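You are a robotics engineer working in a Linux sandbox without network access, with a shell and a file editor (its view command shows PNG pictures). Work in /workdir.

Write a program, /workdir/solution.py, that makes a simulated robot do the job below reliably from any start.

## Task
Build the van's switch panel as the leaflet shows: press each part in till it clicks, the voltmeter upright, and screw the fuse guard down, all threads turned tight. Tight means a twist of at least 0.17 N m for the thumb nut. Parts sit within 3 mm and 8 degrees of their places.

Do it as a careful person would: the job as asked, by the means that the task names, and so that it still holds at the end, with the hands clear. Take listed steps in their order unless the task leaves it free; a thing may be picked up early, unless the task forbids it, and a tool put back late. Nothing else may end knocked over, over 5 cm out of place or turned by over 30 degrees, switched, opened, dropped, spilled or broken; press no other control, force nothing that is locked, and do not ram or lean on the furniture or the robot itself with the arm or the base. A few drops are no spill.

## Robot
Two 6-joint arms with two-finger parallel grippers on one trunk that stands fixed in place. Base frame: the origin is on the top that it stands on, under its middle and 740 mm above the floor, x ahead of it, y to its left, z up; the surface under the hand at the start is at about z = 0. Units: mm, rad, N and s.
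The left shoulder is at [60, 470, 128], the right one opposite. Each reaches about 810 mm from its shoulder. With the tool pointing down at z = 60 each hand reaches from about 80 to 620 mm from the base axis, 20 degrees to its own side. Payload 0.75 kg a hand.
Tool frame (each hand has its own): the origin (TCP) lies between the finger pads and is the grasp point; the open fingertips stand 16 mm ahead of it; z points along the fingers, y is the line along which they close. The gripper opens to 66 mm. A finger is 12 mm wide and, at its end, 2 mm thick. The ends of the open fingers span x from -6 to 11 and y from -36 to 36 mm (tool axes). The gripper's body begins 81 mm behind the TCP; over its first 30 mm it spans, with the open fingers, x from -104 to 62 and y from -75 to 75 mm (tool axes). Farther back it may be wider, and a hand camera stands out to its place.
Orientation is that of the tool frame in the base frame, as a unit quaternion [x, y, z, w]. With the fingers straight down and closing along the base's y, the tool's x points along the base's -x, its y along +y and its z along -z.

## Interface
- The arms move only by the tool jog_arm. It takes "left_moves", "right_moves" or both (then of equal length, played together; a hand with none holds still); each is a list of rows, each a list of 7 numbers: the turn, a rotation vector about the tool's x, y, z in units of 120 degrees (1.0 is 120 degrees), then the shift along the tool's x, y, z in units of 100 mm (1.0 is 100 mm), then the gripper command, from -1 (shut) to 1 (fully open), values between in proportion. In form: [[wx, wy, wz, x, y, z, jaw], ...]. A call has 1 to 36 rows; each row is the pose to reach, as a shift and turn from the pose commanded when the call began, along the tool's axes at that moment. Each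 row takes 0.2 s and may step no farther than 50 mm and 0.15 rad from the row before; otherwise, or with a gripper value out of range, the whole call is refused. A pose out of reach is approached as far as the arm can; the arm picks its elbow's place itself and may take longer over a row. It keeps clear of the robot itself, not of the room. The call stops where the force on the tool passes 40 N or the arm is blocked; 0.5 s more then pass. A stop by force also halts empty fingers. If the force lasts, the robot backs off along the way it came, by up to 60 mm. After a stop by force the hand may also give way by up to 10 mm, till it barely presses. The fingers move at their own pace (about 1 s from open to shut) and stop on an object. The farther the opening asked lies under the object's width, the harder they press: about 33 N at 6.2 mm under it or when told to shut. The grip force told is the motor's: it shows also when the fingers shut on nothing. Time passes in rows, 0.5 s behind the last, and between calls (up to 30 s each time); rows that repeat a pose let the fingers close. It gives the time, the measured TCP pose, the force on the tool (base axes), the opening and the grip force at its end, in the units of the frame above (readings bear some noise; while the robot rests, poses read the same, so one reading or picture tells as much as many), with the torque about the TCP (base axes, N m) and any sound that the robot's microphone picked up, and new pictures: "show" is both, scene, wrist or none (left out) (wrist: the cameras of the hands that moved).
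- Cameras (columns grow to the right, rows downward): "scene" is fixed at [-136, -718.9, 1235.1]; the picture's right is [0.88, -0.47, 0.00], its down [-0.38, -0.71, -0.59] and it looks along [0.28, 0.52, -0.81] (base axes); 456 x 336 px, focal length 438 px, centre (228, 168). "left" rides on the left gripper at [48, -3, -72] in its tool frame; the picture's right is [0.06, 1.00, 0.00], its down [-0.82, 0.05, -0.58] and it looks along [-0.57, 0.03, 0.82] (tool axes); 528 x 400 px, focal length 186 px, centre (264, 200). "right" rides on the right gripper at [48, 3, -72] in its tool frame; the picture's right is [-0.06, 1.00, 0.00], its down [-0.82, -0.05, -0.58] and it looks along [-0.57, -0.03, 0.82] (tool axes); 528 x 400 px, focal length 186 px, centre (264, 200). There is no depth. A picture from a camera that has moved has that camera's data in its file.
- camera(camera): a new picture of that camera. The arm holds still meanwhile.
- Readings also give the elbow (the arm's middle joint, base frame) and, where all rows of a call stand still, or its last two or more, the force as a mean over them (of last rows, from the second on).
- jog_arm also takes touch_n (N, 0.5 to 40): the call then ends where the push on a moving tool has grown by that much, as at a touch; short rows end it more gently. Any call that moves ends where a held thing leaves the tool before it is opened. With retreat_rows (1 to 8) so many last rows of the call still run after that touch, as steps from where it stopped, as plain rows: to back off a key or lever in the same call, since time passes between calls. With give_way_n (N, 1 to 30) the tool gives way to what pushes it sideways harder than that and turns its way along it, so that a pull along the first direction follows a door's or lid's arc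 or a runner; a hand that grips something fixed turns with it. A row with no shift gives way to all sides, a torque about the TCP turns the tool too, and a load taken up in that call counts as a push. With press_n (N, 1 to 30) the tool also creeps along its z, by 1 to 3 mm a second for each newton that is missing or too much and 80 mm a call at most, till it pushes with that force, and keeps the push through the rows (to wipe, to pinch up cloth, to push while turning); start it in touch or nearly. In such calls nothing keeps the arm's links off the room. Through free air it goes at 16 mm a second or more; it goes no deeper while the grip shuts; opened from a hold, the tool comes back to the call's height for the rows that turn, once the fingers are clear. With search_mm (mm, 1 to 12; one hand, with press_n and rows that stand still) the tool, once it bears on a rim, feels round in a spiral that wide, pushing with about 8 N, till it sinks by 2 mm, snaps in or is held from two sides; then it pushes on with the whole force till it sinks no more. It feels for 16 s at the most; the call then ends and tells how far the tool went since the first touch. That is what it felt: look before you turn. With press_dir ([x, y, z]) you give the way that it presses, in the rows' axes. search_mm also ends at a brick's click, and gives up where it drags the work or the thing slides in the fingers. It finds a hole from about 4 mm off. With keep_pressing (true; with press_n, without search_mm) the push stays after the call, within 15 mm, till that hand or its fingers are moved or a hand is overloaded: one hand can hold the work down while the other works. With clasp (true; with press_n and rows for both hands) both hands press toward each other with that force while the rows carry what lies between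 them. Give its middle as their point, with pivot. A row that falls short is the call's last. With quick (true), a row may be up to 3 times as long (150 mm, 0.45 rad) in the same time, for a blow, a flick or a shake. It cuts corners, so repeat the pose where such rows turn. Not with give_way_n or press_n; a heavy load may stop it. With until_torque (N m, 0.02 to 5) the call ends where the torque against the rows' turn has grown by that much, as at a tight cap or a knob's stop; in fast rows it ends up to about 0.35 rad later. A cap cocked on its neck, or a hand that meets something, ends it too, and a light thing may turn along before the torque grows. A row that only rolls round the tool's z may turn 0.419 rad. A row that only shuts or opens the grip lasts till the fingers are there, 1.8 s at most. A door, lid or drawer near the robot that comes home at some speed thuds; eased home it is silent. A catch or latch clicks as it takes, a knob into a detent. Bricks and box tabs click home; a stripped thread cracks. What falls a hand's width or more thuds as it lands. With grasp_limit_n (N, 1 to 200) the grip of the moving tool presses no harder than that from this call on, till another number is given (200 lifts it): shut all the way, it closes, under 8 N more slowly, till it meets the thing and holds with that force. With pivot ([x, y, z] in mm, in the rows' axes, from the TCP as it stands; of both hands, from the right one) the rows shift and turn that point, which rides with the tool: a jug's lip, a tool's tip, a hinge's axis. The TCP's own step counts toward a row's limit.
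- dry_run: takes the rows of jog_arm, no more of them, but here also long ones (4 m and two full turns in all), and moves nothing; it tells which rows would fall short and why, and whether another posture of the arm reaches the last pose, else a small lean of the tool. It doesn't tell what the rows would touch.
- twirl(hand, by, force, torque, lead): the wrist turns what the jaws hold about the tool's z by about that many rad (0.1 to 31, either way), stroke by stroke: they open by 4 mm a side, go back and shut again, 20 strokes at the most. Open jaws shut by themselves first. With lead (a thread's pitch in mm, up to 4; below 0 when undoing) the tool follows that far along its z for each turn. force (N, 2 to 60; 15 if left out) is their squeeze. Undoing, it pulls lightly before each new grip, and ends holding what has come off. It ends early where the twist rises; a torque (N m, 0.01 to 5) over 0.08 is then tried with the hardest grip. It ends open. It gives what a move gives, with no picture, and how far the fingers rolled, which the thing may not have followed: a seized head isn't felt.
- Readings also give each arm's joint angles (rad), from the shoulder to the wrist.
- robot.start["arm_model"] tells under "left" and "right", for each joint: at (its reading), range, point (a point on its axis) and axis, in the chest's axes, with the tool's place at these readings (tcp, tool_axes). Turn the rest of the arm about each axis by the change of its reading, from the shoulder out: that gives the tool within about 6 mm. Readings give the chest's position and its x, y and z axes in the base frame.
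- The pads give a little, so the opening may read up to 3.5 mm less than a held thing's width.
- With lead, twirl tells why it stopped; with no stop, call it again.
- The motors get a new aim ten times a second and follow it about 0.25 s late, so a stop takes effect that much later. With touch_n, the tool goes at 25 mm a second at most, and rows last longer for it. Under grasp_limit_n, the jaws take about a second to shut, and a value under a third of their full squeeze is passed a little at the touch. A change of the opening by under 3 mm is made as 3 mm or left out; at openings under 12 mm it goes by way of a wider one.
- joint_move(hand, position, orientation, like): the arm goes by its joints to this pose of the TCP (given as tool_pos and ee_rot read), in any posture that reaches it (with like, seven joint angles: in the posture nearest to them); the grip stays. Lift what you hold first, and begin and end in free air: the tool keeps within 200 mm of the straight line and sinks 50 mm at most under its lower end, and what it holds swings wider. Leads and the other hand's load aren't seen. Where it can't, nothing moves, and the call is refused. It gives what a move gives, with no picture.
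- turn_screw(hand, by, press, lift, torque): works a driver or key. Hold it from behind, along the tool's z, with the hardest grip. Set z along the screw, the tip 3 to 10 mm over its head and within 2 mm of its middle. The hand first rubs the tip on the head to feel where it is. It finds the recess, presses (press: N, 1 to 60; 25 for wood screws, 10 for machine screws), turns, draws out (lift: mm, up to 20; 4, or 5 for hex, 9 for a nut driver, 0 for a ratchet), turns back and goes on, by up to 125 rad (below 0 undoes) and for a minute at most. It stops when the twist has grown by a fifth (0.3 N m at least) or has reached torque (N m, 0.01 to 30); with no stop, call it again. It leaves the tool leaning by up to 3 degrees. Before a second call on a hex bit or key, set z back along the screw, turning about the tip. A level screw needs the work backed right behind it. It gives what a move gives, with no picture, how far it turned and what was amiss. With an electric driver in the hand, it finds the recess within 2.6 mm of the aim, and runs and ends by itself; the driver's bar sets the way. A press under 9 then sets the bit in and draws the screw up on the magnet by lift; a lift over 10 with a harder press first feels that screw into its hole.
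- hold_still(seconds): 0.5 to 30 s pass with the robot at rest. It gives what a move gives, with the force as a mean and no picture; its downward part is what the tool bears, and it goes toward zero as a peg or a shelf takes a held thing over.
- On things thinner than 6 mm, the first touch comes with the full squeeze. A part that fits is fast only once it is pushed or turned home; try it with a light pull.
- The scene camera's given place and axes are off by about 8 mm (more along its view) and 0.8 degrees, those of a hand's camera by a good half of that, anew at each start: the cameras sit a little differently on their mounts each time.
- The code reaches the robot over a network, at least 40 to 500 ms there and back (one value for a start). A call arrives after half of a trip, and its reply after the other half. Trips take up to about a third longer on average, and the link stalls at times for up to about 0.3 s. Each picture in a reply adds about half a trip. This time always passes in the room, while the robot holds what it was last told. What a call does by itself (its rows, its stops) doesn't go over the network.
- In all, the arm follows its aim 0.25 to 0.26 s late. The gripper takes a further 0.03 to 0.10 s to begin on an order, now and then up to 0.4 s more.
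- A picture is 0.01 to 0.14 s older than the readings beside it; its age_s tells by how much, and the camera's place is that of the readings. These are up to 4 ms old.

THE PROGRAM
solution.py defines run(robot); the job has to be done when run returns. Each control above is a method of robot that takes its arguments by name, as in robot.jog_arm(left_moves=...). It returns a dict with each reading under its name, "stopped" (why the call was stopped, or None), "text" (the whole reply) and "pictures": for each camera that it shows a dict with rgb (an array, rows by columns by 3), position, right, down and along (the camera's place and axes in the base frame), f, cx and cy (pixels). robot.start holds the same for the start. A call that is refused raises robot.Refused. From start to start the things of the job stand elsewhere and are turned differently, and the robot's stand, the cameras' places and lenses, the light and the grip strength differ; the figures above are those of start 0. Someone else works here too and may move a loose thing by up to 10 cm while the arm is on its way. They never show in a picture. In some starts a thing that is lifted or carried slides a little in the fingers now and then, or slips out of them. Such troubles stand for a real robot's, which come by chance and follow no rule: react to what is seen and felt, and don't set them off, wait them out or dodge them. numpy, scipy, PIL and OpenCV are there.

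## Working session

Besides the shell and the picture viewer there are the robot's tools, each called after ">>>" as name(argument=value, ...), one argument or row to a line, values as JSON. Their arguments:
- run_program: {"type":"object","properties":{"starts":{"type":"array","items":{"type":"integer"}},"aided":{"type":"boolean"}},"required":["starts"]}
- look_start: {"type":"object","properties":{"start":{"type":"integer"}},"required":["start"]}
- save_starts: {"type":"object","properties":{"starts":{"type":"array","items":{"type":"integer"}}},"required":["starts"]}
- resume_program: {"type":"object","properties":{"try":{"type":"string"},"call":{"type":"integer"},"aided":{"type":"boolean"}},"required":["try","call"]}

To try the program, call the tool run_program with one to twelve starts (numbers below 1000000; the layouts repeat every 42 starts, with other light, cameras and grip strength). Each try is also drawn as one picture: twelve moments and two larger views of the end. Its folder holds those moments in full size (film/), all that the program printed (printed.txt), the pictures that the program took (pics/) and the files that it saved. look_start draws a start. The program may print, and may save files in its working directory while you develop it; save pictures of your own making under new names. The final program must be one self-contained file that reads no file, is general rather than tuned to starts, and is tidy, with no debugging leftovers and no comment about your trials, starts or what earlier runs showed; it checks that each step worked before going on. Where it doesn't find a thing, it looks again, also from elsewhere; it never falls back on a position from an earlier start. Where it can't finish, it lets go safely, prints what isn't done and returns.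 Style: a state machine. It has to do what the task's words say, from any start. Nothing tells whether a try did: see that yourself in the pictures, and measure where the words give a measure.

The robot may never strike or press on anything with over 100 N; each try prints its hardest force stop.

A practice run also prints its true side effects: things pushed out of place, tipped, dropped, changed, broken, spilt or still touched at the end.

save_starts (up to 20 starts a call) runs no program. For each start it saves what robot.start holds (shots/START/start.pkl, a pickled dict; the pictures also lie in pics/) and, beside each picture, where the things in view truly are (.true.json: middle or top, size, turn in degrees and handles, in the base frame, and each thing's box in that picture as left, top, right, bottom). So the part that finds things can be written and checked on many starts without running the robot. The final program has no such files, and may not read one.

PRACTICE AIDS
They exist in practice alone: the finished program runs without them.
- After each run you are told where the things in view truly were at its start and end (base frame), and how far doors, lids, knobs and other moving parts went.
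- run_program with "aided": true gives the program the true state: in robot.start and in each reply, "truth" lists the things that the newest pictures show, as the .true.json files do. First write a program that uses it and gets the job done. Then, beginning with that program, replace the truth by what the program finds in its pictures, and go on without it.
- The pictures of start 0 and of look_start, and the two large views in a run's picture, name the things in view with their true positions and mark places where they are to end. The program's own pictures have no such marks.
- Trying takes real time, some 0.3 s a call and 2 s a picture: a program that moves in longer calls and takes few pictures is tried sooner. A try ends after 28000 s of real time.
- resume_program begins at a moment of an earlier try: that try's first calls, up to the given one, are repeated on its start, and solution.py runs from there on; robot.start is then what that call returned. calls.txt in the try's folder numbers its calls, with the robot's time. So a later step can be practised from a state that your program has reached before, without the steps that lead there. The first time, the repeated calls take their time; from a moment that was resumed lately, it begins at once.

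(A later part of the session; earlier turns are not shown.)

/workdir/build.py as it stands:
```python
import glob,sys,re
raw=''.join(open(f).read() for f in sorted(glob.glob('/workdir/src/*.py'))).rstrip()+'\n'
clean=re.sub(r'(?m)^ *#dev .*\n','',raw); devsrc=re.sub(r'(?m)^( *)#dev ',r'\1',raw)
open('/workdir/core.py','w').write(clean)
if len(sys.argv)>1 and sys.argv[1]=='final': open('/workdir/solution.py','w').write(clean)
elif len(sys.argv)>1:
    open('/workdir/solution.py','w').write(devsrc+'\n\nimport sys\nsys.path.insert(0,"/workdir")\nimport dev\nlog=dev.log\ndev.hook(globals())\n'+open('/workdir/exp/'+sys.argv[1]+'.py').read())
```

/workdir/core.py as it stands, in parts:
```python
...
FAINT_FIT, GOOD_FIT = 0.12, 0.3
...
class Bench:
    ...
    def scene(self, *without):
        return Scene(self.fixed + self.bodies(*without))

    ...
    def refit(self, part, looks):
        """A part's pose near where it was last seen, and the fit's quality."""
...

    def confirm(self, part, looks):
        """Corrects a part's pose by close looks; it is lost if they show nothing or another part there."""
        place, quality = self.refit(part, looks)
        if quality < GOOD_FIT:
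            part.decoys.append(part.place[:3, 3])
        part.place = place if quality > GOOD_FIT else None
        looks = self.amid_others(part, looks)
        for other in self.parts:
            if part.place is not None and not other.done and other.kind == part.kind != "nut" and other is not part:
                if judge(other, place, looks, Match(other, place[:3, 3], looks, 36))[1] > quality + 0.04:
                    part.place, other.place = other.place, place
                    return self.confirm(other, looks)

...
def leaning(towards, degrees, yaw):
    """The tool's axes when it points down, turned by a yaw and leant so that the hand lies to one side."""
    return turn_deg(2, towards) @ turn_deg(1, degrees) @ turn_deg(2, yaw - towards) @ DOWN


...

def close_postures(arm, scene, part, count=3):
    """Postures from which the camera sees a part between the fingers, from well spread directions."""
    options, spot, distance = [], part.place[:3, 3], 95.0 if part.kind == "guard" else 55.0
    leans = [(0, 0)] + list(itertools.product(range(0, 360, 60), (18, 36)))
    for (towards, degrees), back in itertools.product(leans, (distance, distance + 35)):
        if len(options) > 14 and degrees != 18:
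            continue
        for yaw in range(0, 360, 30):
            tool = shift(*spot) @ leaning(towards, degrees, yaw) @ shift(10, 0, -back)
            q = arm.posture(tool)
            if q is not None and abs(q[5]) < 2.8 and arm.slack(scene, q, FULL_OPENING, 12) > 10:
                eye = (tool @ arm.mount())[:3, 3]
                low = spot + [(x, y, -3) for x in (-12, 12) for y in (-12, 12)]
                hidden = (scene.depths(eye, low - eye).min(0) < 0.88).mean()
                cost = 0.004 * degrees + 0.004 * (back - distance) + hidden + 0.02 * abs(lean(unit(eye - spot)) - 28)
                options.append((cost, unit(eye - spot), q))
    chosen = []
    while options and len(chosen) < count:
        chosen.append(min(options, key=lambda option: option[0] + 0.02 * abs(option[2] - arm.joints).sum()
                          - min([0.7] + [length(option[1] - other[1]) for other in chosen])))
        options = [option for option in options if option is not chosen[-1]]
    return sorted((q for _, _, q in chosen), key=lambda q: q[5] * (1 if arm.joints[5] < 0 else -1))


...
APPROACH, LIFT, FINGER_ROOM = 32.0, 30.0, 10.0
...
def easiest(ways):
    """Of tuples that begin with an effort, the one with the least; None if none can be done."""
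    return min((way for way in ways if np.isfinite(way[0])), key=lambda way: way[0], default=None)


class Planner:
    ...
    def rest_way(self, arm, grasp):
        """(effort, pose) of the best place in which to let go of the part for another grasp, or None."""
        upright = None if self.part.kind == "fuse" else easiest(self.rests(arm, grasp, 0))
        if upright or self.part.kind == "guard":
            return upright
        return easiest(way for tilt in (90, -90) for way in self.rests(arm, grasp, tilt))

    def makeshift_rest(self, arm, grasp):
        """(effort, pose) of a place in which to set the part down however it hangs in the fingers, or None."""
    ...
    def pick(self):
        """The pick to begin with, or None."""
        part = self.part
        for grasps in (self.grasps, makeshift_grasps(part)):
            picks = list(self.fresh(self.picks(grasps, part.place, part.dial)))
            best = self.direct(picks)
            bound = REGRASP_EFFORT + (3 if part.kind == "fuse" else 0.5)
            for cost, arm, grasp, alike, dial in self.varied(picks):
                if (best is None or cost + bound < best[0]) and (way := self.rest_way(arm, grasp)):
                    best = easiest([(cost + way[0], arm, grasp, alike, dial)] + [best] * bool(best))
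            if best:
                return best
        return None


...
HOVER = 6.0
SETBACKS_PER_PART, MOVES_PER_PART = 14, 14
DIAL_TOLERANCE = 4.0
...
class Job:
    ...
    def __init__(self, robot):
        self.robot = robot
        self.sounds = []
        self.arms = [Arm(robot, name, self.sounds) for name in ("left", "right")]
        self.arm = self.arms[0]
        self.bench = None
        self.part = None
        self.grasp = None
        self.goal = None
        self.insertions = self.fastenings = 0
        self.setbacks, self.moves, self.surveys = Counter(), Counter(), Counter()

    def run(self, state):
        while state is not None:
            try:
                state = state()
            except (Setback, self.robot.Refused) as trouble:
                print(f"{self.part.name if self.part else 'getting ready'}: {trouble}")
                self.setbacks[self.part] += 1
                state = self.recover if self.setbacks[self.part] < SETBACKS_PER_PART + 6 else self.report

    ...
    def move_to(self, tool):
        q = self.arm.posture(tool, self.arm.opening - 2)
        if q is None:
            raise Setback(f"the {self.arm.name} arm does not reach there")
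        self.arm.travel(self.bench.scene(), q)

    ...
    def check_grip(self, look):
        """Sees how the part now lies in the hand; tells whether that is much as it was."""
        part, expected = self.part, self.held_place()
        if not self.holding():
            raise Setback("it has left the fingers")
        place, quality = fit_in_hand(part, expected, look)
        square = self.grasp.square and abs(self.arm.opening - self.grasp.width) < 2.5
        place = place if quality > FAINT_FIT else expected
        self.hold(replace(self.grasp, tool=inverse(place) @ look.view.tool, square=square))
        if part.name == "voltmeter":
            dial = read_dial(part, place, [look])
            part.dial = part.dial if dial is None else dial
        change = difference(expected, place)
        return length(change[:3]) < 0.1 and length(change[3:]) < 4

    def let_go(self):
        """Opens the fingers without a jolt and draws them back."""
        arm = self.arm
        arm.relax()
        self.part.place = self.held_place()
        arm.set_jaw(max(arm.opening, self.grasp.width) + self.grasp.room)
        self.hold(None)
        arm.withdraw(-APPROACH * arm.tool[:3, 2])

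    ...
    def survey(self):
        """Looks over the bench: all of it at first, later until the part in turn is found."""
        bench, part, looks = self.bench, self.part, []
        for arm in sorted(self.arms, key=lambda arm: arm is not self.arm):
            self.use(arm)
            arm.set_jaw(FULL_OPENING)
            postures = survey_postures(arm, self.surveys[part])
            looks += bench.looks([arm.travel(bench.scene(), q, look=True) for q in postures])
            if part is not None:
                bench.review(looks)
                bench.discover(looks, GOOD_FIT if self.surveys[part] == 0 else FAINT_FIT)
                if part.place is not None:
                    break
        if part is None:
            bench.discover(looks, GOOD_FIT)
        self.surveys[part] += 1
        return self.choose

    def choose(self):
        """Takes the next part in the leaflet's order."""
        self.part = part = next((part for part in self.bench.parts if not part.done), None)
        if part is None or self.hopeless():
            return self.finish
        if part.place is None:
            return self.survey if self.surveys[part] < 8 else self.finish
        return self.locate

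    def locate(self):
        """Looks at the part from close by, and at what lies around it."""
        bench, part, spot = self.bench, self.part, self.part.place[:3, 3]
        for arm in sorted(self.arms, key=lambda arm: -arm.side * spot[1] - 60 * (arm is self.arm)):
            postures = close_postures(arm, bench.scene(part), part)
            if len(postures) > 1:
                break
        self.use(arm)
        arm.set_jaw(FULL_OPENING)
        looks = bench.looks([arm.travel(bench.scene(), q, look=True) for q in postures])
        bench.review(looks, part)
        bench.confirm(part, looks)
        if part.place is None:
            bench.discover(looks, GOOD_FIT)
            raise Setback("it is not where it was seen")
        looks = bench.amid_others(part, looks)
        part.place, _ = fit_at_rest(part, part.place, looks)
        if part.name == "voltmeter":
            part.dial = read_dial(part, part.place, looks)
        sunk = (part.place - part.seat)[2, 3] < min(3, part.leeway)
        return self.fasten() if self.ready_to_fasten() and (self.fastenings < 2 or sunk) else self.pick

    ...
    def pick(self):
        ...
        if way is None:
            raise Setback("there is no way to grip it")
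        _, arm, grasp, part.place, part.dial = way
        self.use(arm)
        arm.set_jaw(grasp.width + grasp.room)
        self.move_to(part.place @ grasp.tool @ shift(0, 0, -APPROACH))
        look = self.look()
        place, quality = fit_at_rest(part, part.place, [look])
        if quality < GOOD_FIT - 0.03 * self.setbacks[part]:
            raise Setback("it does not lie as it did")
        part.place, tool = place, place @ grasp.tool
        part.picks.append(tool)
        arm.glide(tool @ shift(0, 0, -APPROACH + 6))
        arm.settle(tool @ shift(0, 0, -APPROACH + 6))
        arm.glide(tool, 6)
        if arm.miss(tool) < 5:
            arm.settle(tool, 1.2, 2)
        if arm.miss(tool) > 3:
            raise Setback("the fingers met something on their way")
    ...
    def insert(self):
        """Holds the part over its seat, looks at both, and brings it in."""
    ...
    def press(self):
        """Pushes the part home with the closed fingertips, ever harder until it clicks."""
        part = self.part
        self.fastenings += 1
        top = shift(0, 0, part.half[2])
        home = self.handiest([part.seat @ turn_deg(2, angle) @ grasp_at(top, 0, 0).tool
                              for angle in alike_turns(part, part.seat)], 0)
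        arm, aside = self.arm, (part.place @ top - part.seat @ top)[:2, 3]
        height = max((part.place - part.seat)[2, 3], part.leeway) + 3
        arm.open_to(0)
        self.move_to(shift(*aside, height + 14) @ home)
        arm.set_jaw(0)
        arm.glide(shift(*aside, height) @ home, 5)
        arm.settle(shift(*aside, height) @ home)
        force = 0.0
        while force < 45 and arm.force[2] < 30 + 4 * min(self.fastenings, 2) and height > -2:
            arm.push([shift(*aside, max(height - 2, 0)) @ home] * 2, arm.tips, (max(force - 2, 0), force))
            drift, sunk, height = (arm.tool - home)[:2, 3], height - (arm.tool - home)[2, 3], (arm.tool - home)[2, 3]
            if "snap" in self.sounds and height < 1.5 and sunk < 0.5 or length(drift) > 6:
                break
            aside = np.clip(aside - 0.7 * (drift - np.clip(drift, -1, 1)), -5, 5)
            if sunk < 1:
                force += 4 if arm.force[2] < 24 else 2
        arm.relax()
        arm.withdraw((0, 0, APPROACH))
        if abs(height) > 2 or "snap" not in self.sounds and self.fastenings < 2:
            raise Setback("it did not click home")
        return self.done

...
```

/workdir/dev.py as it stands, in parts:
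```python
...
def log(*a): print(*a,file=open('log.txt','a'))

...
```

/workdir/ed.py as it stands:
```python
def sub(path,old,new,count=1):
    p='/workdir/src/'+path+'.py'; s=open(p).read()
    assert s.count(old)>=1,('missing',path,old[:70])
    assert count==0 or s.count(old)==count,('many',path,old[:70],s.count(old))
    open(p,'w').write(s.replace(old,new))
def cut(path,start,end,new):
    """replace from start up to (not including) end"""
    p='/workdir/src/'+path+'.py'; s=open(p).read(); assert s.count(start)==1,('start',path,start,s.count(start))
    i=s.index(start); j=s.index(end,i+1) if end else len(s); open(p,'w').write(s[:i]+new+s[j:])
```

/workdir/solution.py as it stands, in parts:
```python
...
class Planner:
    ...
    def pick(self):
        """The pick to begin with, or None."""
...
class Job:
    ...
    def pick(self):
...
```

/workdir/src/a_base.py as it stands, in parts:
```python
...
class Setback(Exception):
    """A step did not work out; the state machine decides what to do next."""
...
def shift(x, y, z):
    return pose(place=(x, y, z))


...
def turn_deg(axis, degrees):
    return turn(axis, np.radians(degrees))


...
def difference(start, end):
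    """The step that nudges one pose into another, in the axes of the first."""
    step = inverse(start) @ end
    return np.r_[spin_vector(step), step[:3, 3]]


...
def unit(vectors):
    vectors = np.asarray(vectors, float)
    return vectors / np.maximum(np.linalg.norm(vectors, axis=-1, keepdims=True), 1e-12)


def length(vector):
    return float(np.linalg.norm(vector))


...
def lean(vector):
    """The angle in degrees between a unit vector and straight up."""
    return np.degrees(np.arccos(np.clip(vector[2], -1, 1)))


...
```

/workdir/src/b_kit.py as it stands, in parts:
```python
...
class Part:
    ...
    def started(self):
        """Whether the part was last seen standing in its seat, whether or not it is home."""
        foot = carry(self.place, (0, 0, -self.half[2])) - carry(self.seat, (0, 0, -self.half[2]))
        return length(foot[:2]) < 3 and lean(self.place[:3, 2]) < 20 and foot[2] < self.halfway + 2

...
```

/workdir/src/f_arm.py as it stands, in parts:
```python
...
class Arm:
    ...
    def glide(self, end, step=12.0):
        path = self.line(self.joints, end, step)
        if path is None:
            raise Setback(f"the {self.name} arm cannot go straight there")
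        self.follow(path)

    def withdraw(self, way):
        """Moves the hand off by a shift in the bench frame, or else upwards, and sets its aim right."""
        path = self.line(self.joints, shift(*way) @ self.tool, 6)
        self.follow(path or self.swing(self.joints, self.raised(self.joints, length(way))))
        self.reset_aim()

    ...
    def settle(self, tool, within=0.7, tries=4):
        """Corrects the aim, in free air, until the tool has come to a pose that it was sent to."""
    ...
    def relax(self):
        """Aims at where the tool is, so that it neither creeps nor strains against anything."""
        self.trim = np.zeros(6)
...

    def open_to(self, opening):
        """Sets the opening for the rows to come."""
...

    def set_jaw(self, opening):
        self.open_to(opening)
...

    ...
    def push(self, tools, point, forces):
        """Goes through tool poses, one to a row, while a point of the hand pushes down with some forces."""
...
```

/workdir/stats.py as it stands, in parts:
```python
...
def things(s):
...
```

```bash
cd /workdir && cp -r src src_v6 && cat > /tmp/e1.py <<'EOF'
import sys; sys.path.insert(0,'/workdir')
from ed import *
sub('b_kit','lean(self.place[:3, 2]) < 20 and','lean(self.place[:3, 2]) < 26 and')
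sub('j_job','''        self.goal = None
        self.insertions''','''        self.goal = None
        self.doubted = None
        self.insertions''')
sub('j_job','''        if quality < GOOD_FIT - 0.03 * self.setbacks[part]:
            raise Setback("it does not lie as it did")
''','''        if quality < GOOD_FIT:
            # A view may show it badly: the close looks hold if they have twice found it at this spot.
            doubted, self.doubted, place = self.doubted, part.place[:3, 3], part.place
            if doubted is None or length(doubted - self.doubted) > 6:
                raise Setback("it does not lie as it did")
''')
sub('j_job','''        square = self.grasp.square and abs(self.arm.opening - self.grasp.width) < 2.5
        place = place if quality > FAINT_FIT else expected
''','''        place = place if quality > FAINT_FIT else expected
        change = difference(expected, place)
        square = self.grasp.square and abs(self.arm.opening - self.grasp.width) < 2.5
        if part.kind == "fuse" and (abs(change[4]) > 2 or length(change[:3]) > 0.1):
            square = False
''')
sub('j_job','''        change = difference(expected, place)
        return length(change[:3]) < 0.1''','''        return length(change[:3]) < 0.1''')
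cut('j_job','''        arm, aside = self.arm, (part.place @ top''','''        arm.relax()
        arm.withdraw((0, 0, APPROACH))
        if abs(height) > 2''','''        arm, leaning_by = self.arm, (part.place @ top - part.seat @ top)[:2, 3]
        height = max((part.place - part.seat)[2, 3], part.leeway) + 3
        arm.open_to(0)
        self.move_to(shift(*leaning_by, height + 14) @ home)
        arm.set_jaw(0)
        arm.glide(shift(*leaning_by, height) @ home, 5)
        arm.settle(shift(*leaning_by, height) @ home)
        force, correction = 0.0, np.zeros(2)
        while force < 45 and arm.force[2] < 30 + 4 * min(self.fastenings, 2) and height > -2:
            aside = leaning_by * max(1 - force / 12, 0)
            arm.push([shift(*aside + correction, max(height - 2, 0)) @ home] * 2, arm.tips, (max(force - 2, 0), force))
            reached = (arm.tool - home)[:3, 3]
            drift, sunk, height = reached[:2] - aside, height - reached[2], reached[2]
            #dev log('push', force, reached, aside, correction, arm.force, arm.sounds)
            if "snap" in self.sounds and height < 1.5 and sunk < 0.5 or length(drift) > 7:
                break
            correction = np.clip(correction - 0.7 * (drift - np.clip(drift, -1, 1)), -2.5, 2.5)
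            if sunk < 1:
                force += 4 if arm.force[2] < 24 else 2
''')
sub('j_job','''            postures = close_postures(arm, bench.scene(part), part)
            if len(postures) > 1:
                break
''','''            postures = close_postures(arm, bench.scene(part), part, self.setbacks[part])
            if len(postures) > 1:
                break
''')
sub('j_job','''        bench.confirm(part, looks)
''','''        bench.confirm(part, looks, max(GOOD_FIT - 0.04 * self.surveys[part], FAINT_FIT))
''')
sub('j_job','''        bench, part, looks = self.bench, self.part, []
''','''        bench, part, looks = self.bench, self.part, []
        if part is not None and self.surveys[part] == SURVEYS_PER_PART // 2:
            part.decoys.clear()
''')
sub('j_job','self.surveys[part] < 8','self.surveys[part] < SURVEYS_PER_PART')
sub('j_job','SETBACKS_PER_PART, MOVES_PER_PART = 14, 14','SETBACKS_PER_PART, MOVES_PER_PART, SURVEYS_PER_PART = 20, 18, 8')
sub('e_survey','''    def confirm(self, part, looks):
        """Corrects a part's pose by close looks; it is lost if they show nothing or another part there."""
        place, quality = self.refit(part, looks)
''','''    def confirm(self, part, looks, least):
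        """Corrects a part's pose by close looks; it is lost if they show nothing or another part there."""
        place, quality = self.refit(part, looks)
''')
sub('e_survey','''        if quality < GOOD_FIT:
            part.decoys.append(part.place[:3, 3])
        part.place = place if quality > GOOD_FIT else None
''','''        if quality < least:
            part.decoys.append(part.place[:3, 3])
        part.place = place if quality > least else None
''')
sub('e_survey','return self.confirm(other, looks)','return self.confirm(other, looks, least)')
sub('g_look','''def close_postures(arm, scene, part, count=3):
    """Postures from which the camera sees a part between the fingers, from well spread directions."""
''','''def close_postures(arm, scene, part, round_):
    """Three postures from which the camera sees a part between the fingers, from well spread directions.

    Each further round of them looks from other directions.
    """
''')
sub('g_look','tool = shift(*spot) @ leaning(towards, degrees, yaw) @ shift(10, 0, -back)','tool = shift(*spot) @ turn_deg(2, 23 * round_) @ leaning(towards, degrees, yaw) @ shift(10, 0, -back)')
sub('g_look','''                cost = 0.004 * degrees + 0.004 * (back - distance) + hidden + 0.02 * abs(lean(unit(eye - spot)) - 28)
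''','''                cost = 0.004 * degrees + 0.004 * (back - distance) + hidden + 0.02 * abs(lean(unit(eye - spot)) - 28)
                cost += 3 * max(0, q[2] - 2.15)
''')
sub('g_look','len(chosen) < count','len(chosen) < 3')
sub('j_job','''            except (Setback, self.robot.Refused) as trouble:
''','''            except Exception as trouble:
                #dev if not isinstance(trouble, Setback): log('CRASH', __import__('traceback').format_exc())
''')
EOF
python3 /tmp/e1.py && python3 build.py full && cat dev.py && cat src/a_base.py | sed -n 1,60p; cat o1.txt
```

```text
"""development hooks: logging of views, truth"""
import pickle,numpy as np,cv2,os,time,glob
np.set_printoptions(linewidth=200,suppress=True,precision=2)
VIEWS=[]; STATE={'truth':{},'tag':'','n':0}
class Rec:
    def __init__(s,r): s.r=r; s.start=r.start; s.Refused=r.Refused; s.note(r.start); STATE['start']={k:v for k,v in r.start.items()}; os.makedirs('v',exist_ok=True)
    def note(s,rep):
        if rep.get('truth'): STATE['truth']=rep['truth']
    def __getattr__(s,n):
        f=getattr(s.r,n)
        def g(**k):
            rep=f(**k); s.note(rep); STATE['n']+=1; STATE['t']=rep.get('t',STATE.get('t')); return rep
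        return g
def hook(G):
    V=G['View']; init=V.__init__
    def new(self,picture,arm):
        init(self,picture,arm); self.id=len(VIEWS)
        cv2.imwrite(f'v/{self.id:03d}.png',np.asarray(picture['rgb'])[...,::-1],[cv2.IMWRITE_PNG_COMPRESSION,1])
        VIEWS.append(dict(id=self.id,arm=arm.name,joints=self.joints,opening=self.opening,f=self.focal,tool=self.tool,camera=self.camera,tag=STATE['tag'],truth=STATE['truth'],call=STATE['n'],cal=(arm.offsets.copy(),arm.mount_error.copy(),arm.base.copy(),arm.given_mount)))
    V.__init__=new
def tag(t): STATE['tag']=t
def save(**k): pickle.dump(dict(views=VIEWS,**k),open('dev.pkl','wb'))
def load(run):
    run=sorted(glob.glob(f"/workdir/runs/{run}*"))[0]; d=pickle.load(open(run+'/dev.pkl','rb')); d['dir']=run; return d
def arm_of(name,cal):
    import core
    class R: start=pickle.load(open('/workdir/shots/0/start.pkl','rb'))
    a=core.Arm(R,name,[]); a.offsets,a.mount_error,a.base,a.given_mount=cal; return a
def view(d,i,cal=None):
    import core
    v=d['views'][i]; a=arm_of(v['arm'],cal or v['cal']); a.joints=v['joints']; a.opening=v['opening']
    V=core.View(dict(rgb=cv2.imread(f"{d['dir']}/v/{i:03d}.png")[...,::-1],f=v['f'],cx=264.,cy=200.),a); V.id=i; V.truth=v['truth']; V.tag=v['tag']; return V
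def log(*a): print(*a,file=open('log.txt','a'))

def mark(name,arms,bench,**extra):
    st=dict(arms={a.name:{k:v for k,v in vars(a).items() if k not in('robot','linkage','reply','sightings')} for a in arms},parts=[{k:v for k,v in vars(p).items() if k in('place','done','dial','seat')} for p in bench.parts],foot=bench.foot,start=STATE['start'],extra=extra,truth=STATE['truth'])
    pickle.dump(st,open(f'mark_{name}.pkl','wb')); log('MARK',name,'call',STATE['n'])
def restore(G,robot,path):
    st=pickle.load(open(glob.glob('/workdir/runs/'+path)[0],'rb')); STATE['start']=st['start']; STATE['truth']=st['truth']
    class R: start=st['start']
    arms=[]
    for n,v in st['arms'].items():
        a=G['Arm'](R,n); vars(a).update(v); a.robot=robot; a.take_readings(robot.start); arms.append(a)
    b=G['Bench'](st['foot']); b.foot=st['foot']
    for p,v in zip(b.parts,st['parts']): vars(p).update(v)
    return arms,b,st['extra']

# ---- job-level hooks
import io,sys
G={}
_hook=hook
def hook(g): G.update(g); G['_g']=g; _hook(g)
class _P(pickle.Pickler):
    def persistent_id(s,o):
        if isinstance(o,Rec): return 'robot'
        if isinstance(o,type) and G['_g'].get(o.__name__) is o and o.__module__ not in('collections','builtins') and not o.__module__.startswith('scipy'): return 'class '+o.__name__
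    def reducer_override(s,o):
        c=type(o)
        if G['_g'].get(c.__name__) is c and c.__module__!='collections' and not c.__module__.startswith('scipy'):
            v=dict(vars(o))
            if c.__name__=='Arm': v.pop('reply',None); v['sightings']=[]
            if c.__name__=='Part': v={k:x for k,x in v.items() if k not in('hull','undersides','balls')}
            return _new,(c,),v
        return NotImplemented
def _new(c): return object.__new__(c)
def state(job,st):
    n=st.__name__; STATE['tag']=(job.part.name if job.part else '')+' '+n
    log(f"== {n} [{job.part.name if job.part else ''}] call {STATE['n']} t {STATE.get('t')} cpu {time.process_time():.0f} view {len(VIEWS)}")
    os.makedirs('m',exist_ok=True)
    if not os.path.exists(f"m/{STATE['n']}.pkl"):
        with open(f"m/{STATE['n']}.pkl",'wb') as f: _P(f).dump(dict(job=job,state=n,truth=STATE['truth']))
    if STATE.get('stop') and STATE['stop'](job,n): raise SystemExit
def unpickle(path,robot,g):
    class U(pickle.Unpickler):
        def persistent_load(s,p): return robot if p=='robot' else g.get(p[6:],g['Job'])
    return U(open(glob.glob(path)[0],'rb')).load()
def resume(robot,run,call):
    g=G['_g']; d=unpickle(f'/workdir/runs/{run}*/m/{call}.pkl',robot,g); job=d['job']; STATE['n']=call; STATE['truth']=d['truth']
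    for a in job.arms: a.take_readings(robot.start)
    fresh=g['Bench'](np.mean([a.base for a in job.arms],axis=0)); job.bench.fixed=fresh.fixed
    for p,f in zip(job.bench.parts,fresh.parts):
        for k,v in vars(f).items():
            if k not in('place','dial','done','decoys') or k not in vars(p): setattr(p,k,v)
    return job,getattr(job,d['state'])
NAMES={'rocker':'rocker module','fuse':'blade fuse','nut':'thumb nut','knob':'dimmer knob','guard':'fuse guard','voltmeter':'voltmeter','charger':'charging module','outlet':'outlet module'}
def truth(part,place):
    T=STATE['truth']
    if not T: return ''
    for t in T:
        if t['name'] in('switch console','switch kit board'): STATE['O']=np.array([340,t['centre'][1],0])
    if 'O' not in STATE: return ''
    T=[t for t in T if t['name']==NAMES.get(part.kind,NAMES.get(part.name))]
    if not T: return ''
    t=min(T,key=lambda t:np.linalg.norm(t['centre']-STATE['O']-place[:3,3])); return f"truth {t['centre']-STATE['O']} yaw {t['yaw']} tilt {t['tilt']}"
def draw(part,P,look,size=150):
    from crop import crop
    import copy
    g=G['_g'] if G else vars(__import__('core')); carry=g['carry']
    V=copy.copy(look.view); V.rgb=look.rgb.clip(0,255); im,f=crop(V,P[:3,3],1.3*np.linalg.norm(part.half[1:] if part.round else part.half),size*(2 if part.kind=='guard' else 1)); im=(255*(im/255.)**.7).astype(np.uint8)
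    eye=(g['inverse'](P)@V.camera)[:3,3]; pts=np.vstack([s.edges(eye,1.5 if part.kind!='guard' else 3)[0] for s in part.solids]); pts=pts[(1-g['first_hit'](part.solids,eye,pts-eye)[1])*np.linalg.norm(eye)<.5]
    for p in f(V.project(carry(P,pts))): cv2.circle(im,tuple(np.round(p*16).astype(int).clip(-1e6,1e6).astype(int)),7,(0,255,0) if 'red' in part.name or 'orange' in part.name else (0,0,255),-1,cv2.LINE_AA,4)
    return im
def fit(kind,part,place,looks,quality,*more):
    looks=looks if isinstance(looks,list) else [looks]; os.makedirs('f',exist_ok=True)
    for L in looks:
        try: cv2.imwrite(f'f/{L.view.id:03d}_{kind}_{quality:.2f}.png',draw(part,place,L))
        except Exception as e: pass
    log(kind,f'v{looks[0].view.id if looks else None} q {quality:.2f}',place[:3,3].round(1),*more,truth(part,place))
def parts(bench): log('lost:',[p.name for p in bench.lost()])
def reply(arm,*more):
    r=arm.reply; log('reply',r['stopped'],{k:v for k,v in r.items() if not k.startswith(('left_','right_','chest','stopped')) and k not in('text','t','truth','pictures')},arm.force,arm.opening,*more)
def short(arm):
    for k,v in arm.reply.items():
        if 'out of reach' in k: log('SHORT',k[:20],v,arm.joints-arm.aim)
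"""Builds the van's switch panel with two arms and their hand cameras.

All places are in the bench frame: its origin lies on the bench under the middle of the
console, x points away from the robot, y to its left, z up. Each arm learns where it stands in
that frame, and how far its joints and its camera are off, by looking at the console.
Lengths are in mm, angles in rad unless a name or a call says degrees.
"""
import copy
import itertools
from collections import Counter
from dataclasses import dataclass, field, replace
from functools import cache, cached_property

import cv2
import numpy as np
from scipy.linalg import block_diag
from scipy.ndimage import gaussian_filter1d
from scipy.optimize import least_squares
from scipy.spatial import ConvexHull
from scipy.spatial.transform import Rotation


class Setback(Exception):
    """A step did not work out; the state machine decides what to do next."""


# ----------------------------------------------------------------------------------------------
# Poses, as 4 x 4 matrices
# ----------------------------------------------------------------------------------------------

def pose(axes=np.eye(3), place=(0, 0, 0)):
    result = np.eye(4)
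    result[:3, :3] = axes
    result[:3, 3] = place
    return result


def shift(x, y, z):
    return pose(place=(x, y, z))


def spin(vector):
    return cv2.Rodrigues(np.array(vector, float))[0]


def spin_vector(axes):
    return Rotation.from_matrix(axes[:3, :3]).as_rotvec()


def turn(axis, angle):
    """The pose that is turned by an angle about the coordinate axis 0, 1 or 2."""
    result = np.eye(4)
    i, j = (axis + 1) % 3, (axis + 2) % 3
    result[i, i] = result[j, j] = np.cos(angle)
    result[j, i] = np.sin(angle)
    result[i, j] = -result[j, i]
    return result


def turn_deg(axis, degrees):
4 oranf(117) NOPICK [190. 466.   6.] 1s
8 oranf(111) r94/20M@-112,0 l37/53>2.9 [187.  46.  10.] 14s | bluef(90) l90/0M@-195,120 l37/53>2.9 [361. 353.  11.] 8s | leftn(40) r71/38M@-112,0 r45/45@-112,120 l0/0>0.0 [ 181. -437.   12.] 31s
```

```bash
cd /workdir && cat t70.py t71.py; sleep 45; cat o1.txt; sed -n 60,200p src/a_base.py
```

```text
import os; os.environ['OMP_NUM_THREADS']='1'
from t21 import *
import t21
def one(s):
    t21.rng=rng=np.random.default_rng(s+int(sys.argv[2]))
    try: b,arms,cy=bench_of(s)
    except IndexError: return f'{s} ?'
    out=[]
    for p in b.parts:
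        if p.place is None: continue
        t=time.time(); txt=f'{p.name[:4]}{p.kind[0]}({lean(p.place[:3,2]):.0f})'; first=p.place[:3,3].round(); odd=False
        n=[len(close_postures(a,b.scene(p),p)) for a in arms]
        if max(n)<3: txt+=f' LOOKS{n}'; odd=True
        for step in range(5):
            if p.name=='voltmeter': p.dial=rng.uniform(0,360) if lean(p.place[:3,2])<20 and p.dial is None else p.dial
            pl=Planner(arms,b,p); r=pl.pick()
            if r is None: txt+=f' NOPICK'; odd=True; break
            c,arm,g,al,p.dial=r
            if p.name=='voltmeter' and p.dial is None: p.dial=rng.uniform(0,360)
            w=pl.seat_way(arm,g,p.dial); w2=pl.rest_way(arm,g) if not w or w[0]>5 else None
            txt+=f" {arm.name[0]}{g.tilt:.0f}/{lean(-(al@g.tool)[:3,2]):.0f}{'' if g.square else 'M'}"; odd|=not g.square
            if w and (not w2 or w[0]<w2[0]): txt+=f'>{c:.1f}'; break
            p.place=settled(p,p.toppled(w2[1])); txt+=f'@{p.place[0,3]:.0f},{p.place[1,3]:.0f}'
        p.place=p.seat; p.done=True
        if step>2 or odd or time.time()-t>25: out.append(txt+f' {first+(340,cy,0)} {time.time()-t:.0f}s')
    return f'{s} '+' | '.join(out) if out else ''
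if __name__=='__main__':
    from multiprocessing import Pool
    with Pool(2) as P:
        for s in P.imap(one,eval(sys.argv[1])):
            if s: print(s,flush=True)
import os; os.environ['OMP_NUM_THREADS']='1'
from t21 import *
import t21,core
def why(arm,scene,tool,opening,gap):
    if lean(-tool[:3,2])>STEEPEST_LEAN: return 'lean'
    if scene.slack(moved(tool,finger_pair(opening)),6)<gap: return 'fingers'
    qs=[]
    for k,place in enumerate((tool,tool@shift(0,0,-APPROACH),shift(0,0,LIFT)@tool)):
        q=arm.posture(place,opening)
        if q is None:
            S=arm.linkage.solutions(shift(*-arm.base)@place)
            if not S: return 'reach'
            q=wrap(S[0]-arm.offsets); return f"{k}"+('foot' if arm.linkage.too_near_foot(q,opening) else 'q4' if q[4]<=.25 else f'room{np.minimum(q-arm.linkage.low,arm.linkage.high-q).argmin()}')
        qs.append(q)
    if scene.slack(moved(tool,BODY_BALLS),5)<4: return 'body'
    return 'ok' if np.isfinite(effort(arm,scene,tool,opening,gap)) else 'other'
for s in eval(sys.argv[1]):
  for seed in range(int(sys.argv[2])):
    t21.rng=np.random.default_rng(s+seed); b,arms,cy=bench_of(s)
    for p in b.parts:
        if p.place is None: continue
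        c=p.place[:3,3]+(340,cy,0); r=np.hypot(c[0]-60,abs(c[1])-470)
        if r<158:
            arm=arms[int(c[1]<0)]; sc=b.scene(p); pl=Planner(arms,b,p)
            C=collections.Counter(why(arm,sc,p.place@g.tool,g.width+g.room,pl.gap) for g in makeshift_grasps(p) if not g.square)
            print(s,p.name,c.round(),round(r),round(lean(p.place[:3,2])),dict(C))
        p.place=p.seat
4 oranf(117) NOPICK [190. 466.   6.] 1s
8 oranf(111) r94/20M@-112,0 l37/53>2.9 [187.  46.  10.] 14s | bluef(90) l90/0M@-195,120 l37/53>2.9 [361. 353.  11.] 8s | leftn(40) r71/38M@-112,0 r45/45@-112,120 l0/0>0.0 [ 181. -437.   12.] 31s
35 oranf(90) l70/20M@-112,0 l37/53>2.9 [180. 371.   2.] 6s
def turn_deg(axis, degrees):
    return turn(axis, np.radians(degrees))


def nudge(step):
    """The pose of a rotation vector followed by a shift."""
    return pose(spin(step[:3]), step[3:6])


def difference(start, end):
    """The step that nudges one pose into another, in the axes of the first."""
    step = inverse(start) @ end
    return np.r_[spin_vector(step), step[:3, 3]]


def inverse(frame):
    return pose(frame[:3, :3].T, -frame[:3, :3].T @ frame[:3, 3])


def carry(frame, points):
    return np.asarray(points) @ frame[:3, :3].T + frame[:3, 3]


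def unit(vectors):
    vectors = np.asarray(vectors, float)
    return vectors / np.maximum(np.linalg.norm(vectors, axis=-1, keepdims=True), 1e-12)


def length(vector):
    return float(np.linalg.norm(vector))


def wrap(angle, period=2 * np.pi):
    return (angle + period / 2) % period - period / 2


def heading(vector):
    return np.arctan2(vector[1], vector[0])


def lean(vector):
    """The angle in degrees between a unit vector and straight up."""
    return np.degrees(np.arccos(np.clip(vector[2], -1, 1)))


DOWN = turn_deg(1, 180)


# ----------------------------------------------------------------------------------------------
# Arm kinematics
# ----------------------------------------------------------------------------------------------

UPPER_ARM, ELBOW_SET, FOREARM, HAND_LENGTH = 300.0, 60.0, 300.0, 199.7
FLANGE = turn_deg(1, 90)
FULL_OPENING, FINGERTIP, PAD_MIDDLE = 66.0, 16.0, 3.0
FINGER_BOX = np.array([(x, y, -47) for x in (-32, 0, 32) for y in (0, 17, 35)] + [(-3, 3, 16), (9, 3, 16)])


class Linkage:
    """One arm's six joints, as its motors read them, in the robot's base frame."""

    def __init__(self, name, start):
        model = start["arm_model"][name]
        self.shoulder = np.add(start["chest position"], model["point"][1])
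        self.sense = np.sign(model["axis"][0][2])
        self.low, self.high = np.delete(model["range"], 2, axis=0).T

    def frames(self, q):
        waist = shift(*self.shoulder) @ turn(2, self.sense * q[0])
        upper = waist @ turn(1, q[1])
        elbow = upper @ shift(ELBOW_SET, 0, UPPER_ARM) @ turn(1, q[2] - np.pi / 2)
        wrist = elbow @ shift(FOREARM, 0, 0) @ turn(0, self.sense * q[3])
        hand = wrist @ turn(1, q[4])
        tool = hand @ turn(0, self.sense * q[5]) @ shift(HAND_LENGTH, 0, 0) @ FLANGE
        return waist, upper, elbow, wrist, hand, tool

    def tool(self, q):
        return self.frames(q)[-1]

    def axes(self, q):
        """A point on each joint's axis, the axis itself, and the tool's pose."""
        frames = self.frames(q)
        columns = ((2, self.sense), (1, 1), (1, 1), (0, self.sense), (1, 1), (2, self.sense))
        axes = np.array([frame[:3, i] * sign for frame, (i, sign) in zip(frames, columns)])
        return np.array([frame[:3, 3] for frame in frames]), axes, frames[-1]

    def sharpened(self, q, tool):
        """Joint readings made finer by the reading of the tool's pose."""
        points, axes, own = self.axes(q)
        slopes = np.vstack([axes.T / 7e-4, np.cross(axes, own[:3, 3] - points).T / 0.06, np.eye(6) / 5e-4])
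        errors = np.r_[spin_vector(tool @ inverse(own)) / 7e-4, (tool - own)[:3, 3] / 0.06, np.zeros(6)]
        return q + np.linalg.lstsq(slopes, errors, rcond=None)[0]

    def weight_torques(self, q):
        points, axes, tool = self.axes(q)
        weights = (((points[1] + points[2]) / 2, 8.0, 1), ((points[2] + points[3]) / 2, 9.0, 2),
                   (carry(tool, (0, 0, -110)), 9.0, 5))
        torques = np.zeros(6)
        for centre, weight, last_joint in weights:
            arms = centre - points
            about = (axes[:, 1] * arms[:, 0] - axes[:, 0] * arms[:, 1]) * weight / 1000
            torques[:last_joint + 1] += about[:last_joint + 1]
        return torques

    def solutions(self, tool):
        """The elbow-up joint angles that give a tool pose, whatever the joints' ranges."""
        wrist = carry(tool, (0, 0, -HAND_LENGTH)) - self.shoulder
        out, span, upper = np.hypot(*wrist[:2]), length(wrist), np.hypot(UPPER_ARM, ELBOW_SET)
        if not 60 < span < upper + FOREARM - 0.2:
            return []
        waist = heading(wrist)
        rise = np.arctan2(wrist[2], out) + np.arccos(
            (upper ** 2 + span ** 2 - FOREARM ** 2) / (2 * upper * span))
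        shoulder = np.pi / 2 - rise - np.arctan2(ELBOW_SET, UPPER_ARM)
        pitch = -np.arctan2(wrist[2] - upper * np.sin(rise), out - upper * np.cos(rise))
        m = (turn(2, waist) @ turn(1, pitch))[:3, :3].T @ tool[:3, :3] @ FLANGE[:3, :3].T
        return [np.array([self.sense * waist, shoulder, pitch - shoulder + np.pi / 2,
                          self.sense * np.arctan2(s * m[1, 0], -s * m[2, 0]),
                          s * np.arccos(np.clip(m[0, 0], -1, 1)),
                          self.sense * np.arctan2(s * m[0, 1], s * m[0, 2])]) for s in (1, -1)]

    def nearest(self, tool, q):
        found = [q + wrap(option - q) for option in self.solutions(tool)]
        return min(found, key=lambda option: np.abs(option - q).sum()) if found else None

    def room(self, q):
        """How far the joint nearest to its stop is from it."""
        return float(np.minimum(q - self.low, self.high - q).min())

    def too_near_foot(self, q, opening):
        """Whether the robot would hold the fingers back from the eight-sided foot of their own arm."""
        if q[2] < 2.2:
            return False
        finger = FINGER_BOX + (0, opening / 2, 0)
        x, y, z = (carry(self.tool(q), np.vstack([finger, finger * (1, -1, 1)])) - self.shoulder).T
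        return bool(((np.hypot(x, y) < 104 + 8 * abs(np.sin(2 * np.arctan2(y, x)))) & (z < 10)).any())
```

```bash
cd /workdir && sed -i 's/close_postures(a,b.scene(p),p))/close_postures(a,b.scene(p),p,0))/' t70.py && python3 t71.py "[4]" 4; cat t21.py | head -50
```

```text
4 orange fuse [190. 466.   6.] 130 117 {'fingers': 295, '0foot': 58, 'ok': 5, 'body': 2}
4 orange fuse [190. 466.   6.] 130 117 {'fingers': 295, '0foot': 60, 'ok': 2, '0room5': 1, 'body': 2}
4 orange fuse [190. 466.  11.] 130 117 {'fingers': 236, '0foot': 99, 'ok': 15, 'body': 6, '0room5': 4}
4 orange fuse [190. 466.   6.] 130 117 {'fingers': 295, '0foot': 60, 'ok': 3, 'body': 2}
import dev,pickle,numpy as np,time,sys,collections
from core import *
from stats import things
d=dev.load('020'); rng=np.random.default_rng(1)
def arms_for(cy):
    out=[]
    for n in('left','right'):
        a=dev.arm_of(n,(np.zeros(6),np.zeros(6),np.array([-340.,-cy,0]),d['views'][0]['cal'][3])); a.offsets=np.radians(rng.normal(size=6)*[1,.5,.5,2,2,2]); out.append(a)
    return out
NM={'rocker module':'rocker','blade fuse':'fuse','voltmeter':'voltmeter','charging module':'charger','outlet module':'outlet','dimmer knob':'knob','thumb nut':'nut','fuse guard':'guard'}
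def bench_of(s):
    T=things(s); cy=[t for t in T if t['name'] in('switch console','switch kit board')][0]['centre'][1]; b=Bench(np.array([-340,-cy,0.])); used=[]
    for t in T:
        k=NM.get(t['name'])
        if not k: continue
        ps=[p for p in b.parts if p.place is None and k in(p.kind,p.name)]
        if not ps: continue
        p=ps[0]; c=np.array(t['centre'])-(340,cy,0)
        P=shift(*c)@turn_deg(2,t['yaw']+90*(k=='rocker'))@turn_deg(0,t['tilt']*(rng.choice([-1,1]) if k!='guard' else 0)); p.place=settled(p,P)
    return b,arms_for(cy),cy
if __name__=='__main__':
  for s in eval(sys.argv[1]):
    b,arms,cy=bench_of(s); out=[]
    for p in b.parts:
        if p.place is None: continue
        t=time.time(); txt=f'{p.name[:5]}{p.kind[0]}({lean(p.place[:3,2]):.0f})'
        if p.name=='voltmeter' and lean(p.place[:3,2])<20: p.dial=rng.uniform(0,360)
        for step in range(4):
            pl=Planner(arms,b,p); r=pl.pick(0)
            if r is None: txt+=f' NOPICK{p.place[:3,3].round()}'; break
            c,arm,g,al,dial=r; w=pl.seat_way(arm,g,dial); w2=pl.rest_way(arm,g) if not w or w[0]>4.5 else None
            txt+=f' {arm.name[0]}{g.tilt:.0f}/{lean(-(al@g.tool)[:3,2]):.0f}'
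            if w and (not w2 or w[0]<w2[0]): txt+=f'>{c:.1f}'; break
            p.place=settled(p,p.toppled(w2[1])); txt+=f'@{p.place[0,3]:.0f},{p.place[1,3]:.0f}'
        p.place=p.seat; p.done=True
        if step or 'NOPICK' in txt or c>4: out.append(txt+f' {time.time()-t:.0f}s')
    print(s,cy,' | '.join(out),flush=True)
```

```bash
cd /workdir && cat > /tmp/e2.py <<'EOF'
import sys; sys.path.insert(0,'/workdir')
from ed import *
sub('h_plan','''                if (best is None or cost + bound < best[0]) and (way := self.rest_way(arm, grasp)):
                    best = easiest([(cost + way[0], arm, grasp, alike, dial)] + [best] * bool(best))
''','''                if best is None or cost + bound < best[0]:
                    way = self.rest_way(arm, grasp) or not grasp.square and self.makeshift_rest(arm, grasp)
                    best = easiest(filter(None, [best, way and (cost + way[0], arm, grasp, alike, dial)]))
''')
EOF
python3 /tmp/e2.py && python3 build.py full && sed -i 's/w2=pl.rest_way(arm,g) if not w/w2=(pl.rest_way(arm,g) or pl.makeshift_rest(arm,g)) if not w/' t70.py && (python3 t70.py "[4]" 0 & python3 t70.py "[4]" 1; wait)
```

```text
4 oranf(117) l139/38M@-112,-60 l135/45@-112,180 l37/53>2.9 [190. 466.   6.] 8s
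4 oranf(117) l126/20M@-112,-60 l82/8@-112,60 l37/53>2.9 [190. 466.   6.] 12s
```

```bash
cd /workdir
python3 -m pyflakes solution.py 2>&1 | head; tail -8 solution.py; (while true; do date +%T >> /tmp/mem.txt; free -m | sed -n 2p >> /tmp/mem.txt; sleep 120; done > /dev/null 2>&1 &) ; echo ok
```

```text
python3.13: No module named pyflakes
sys.path.insert(0,"/workdir")
import dev
log=dev.log
dev.hook(globals())
def run(robot):
    robot=dev.Rec(robot); job=Job(robot)
    try: job.run(job.calibrate)
    finally: dev.save()
ok
```

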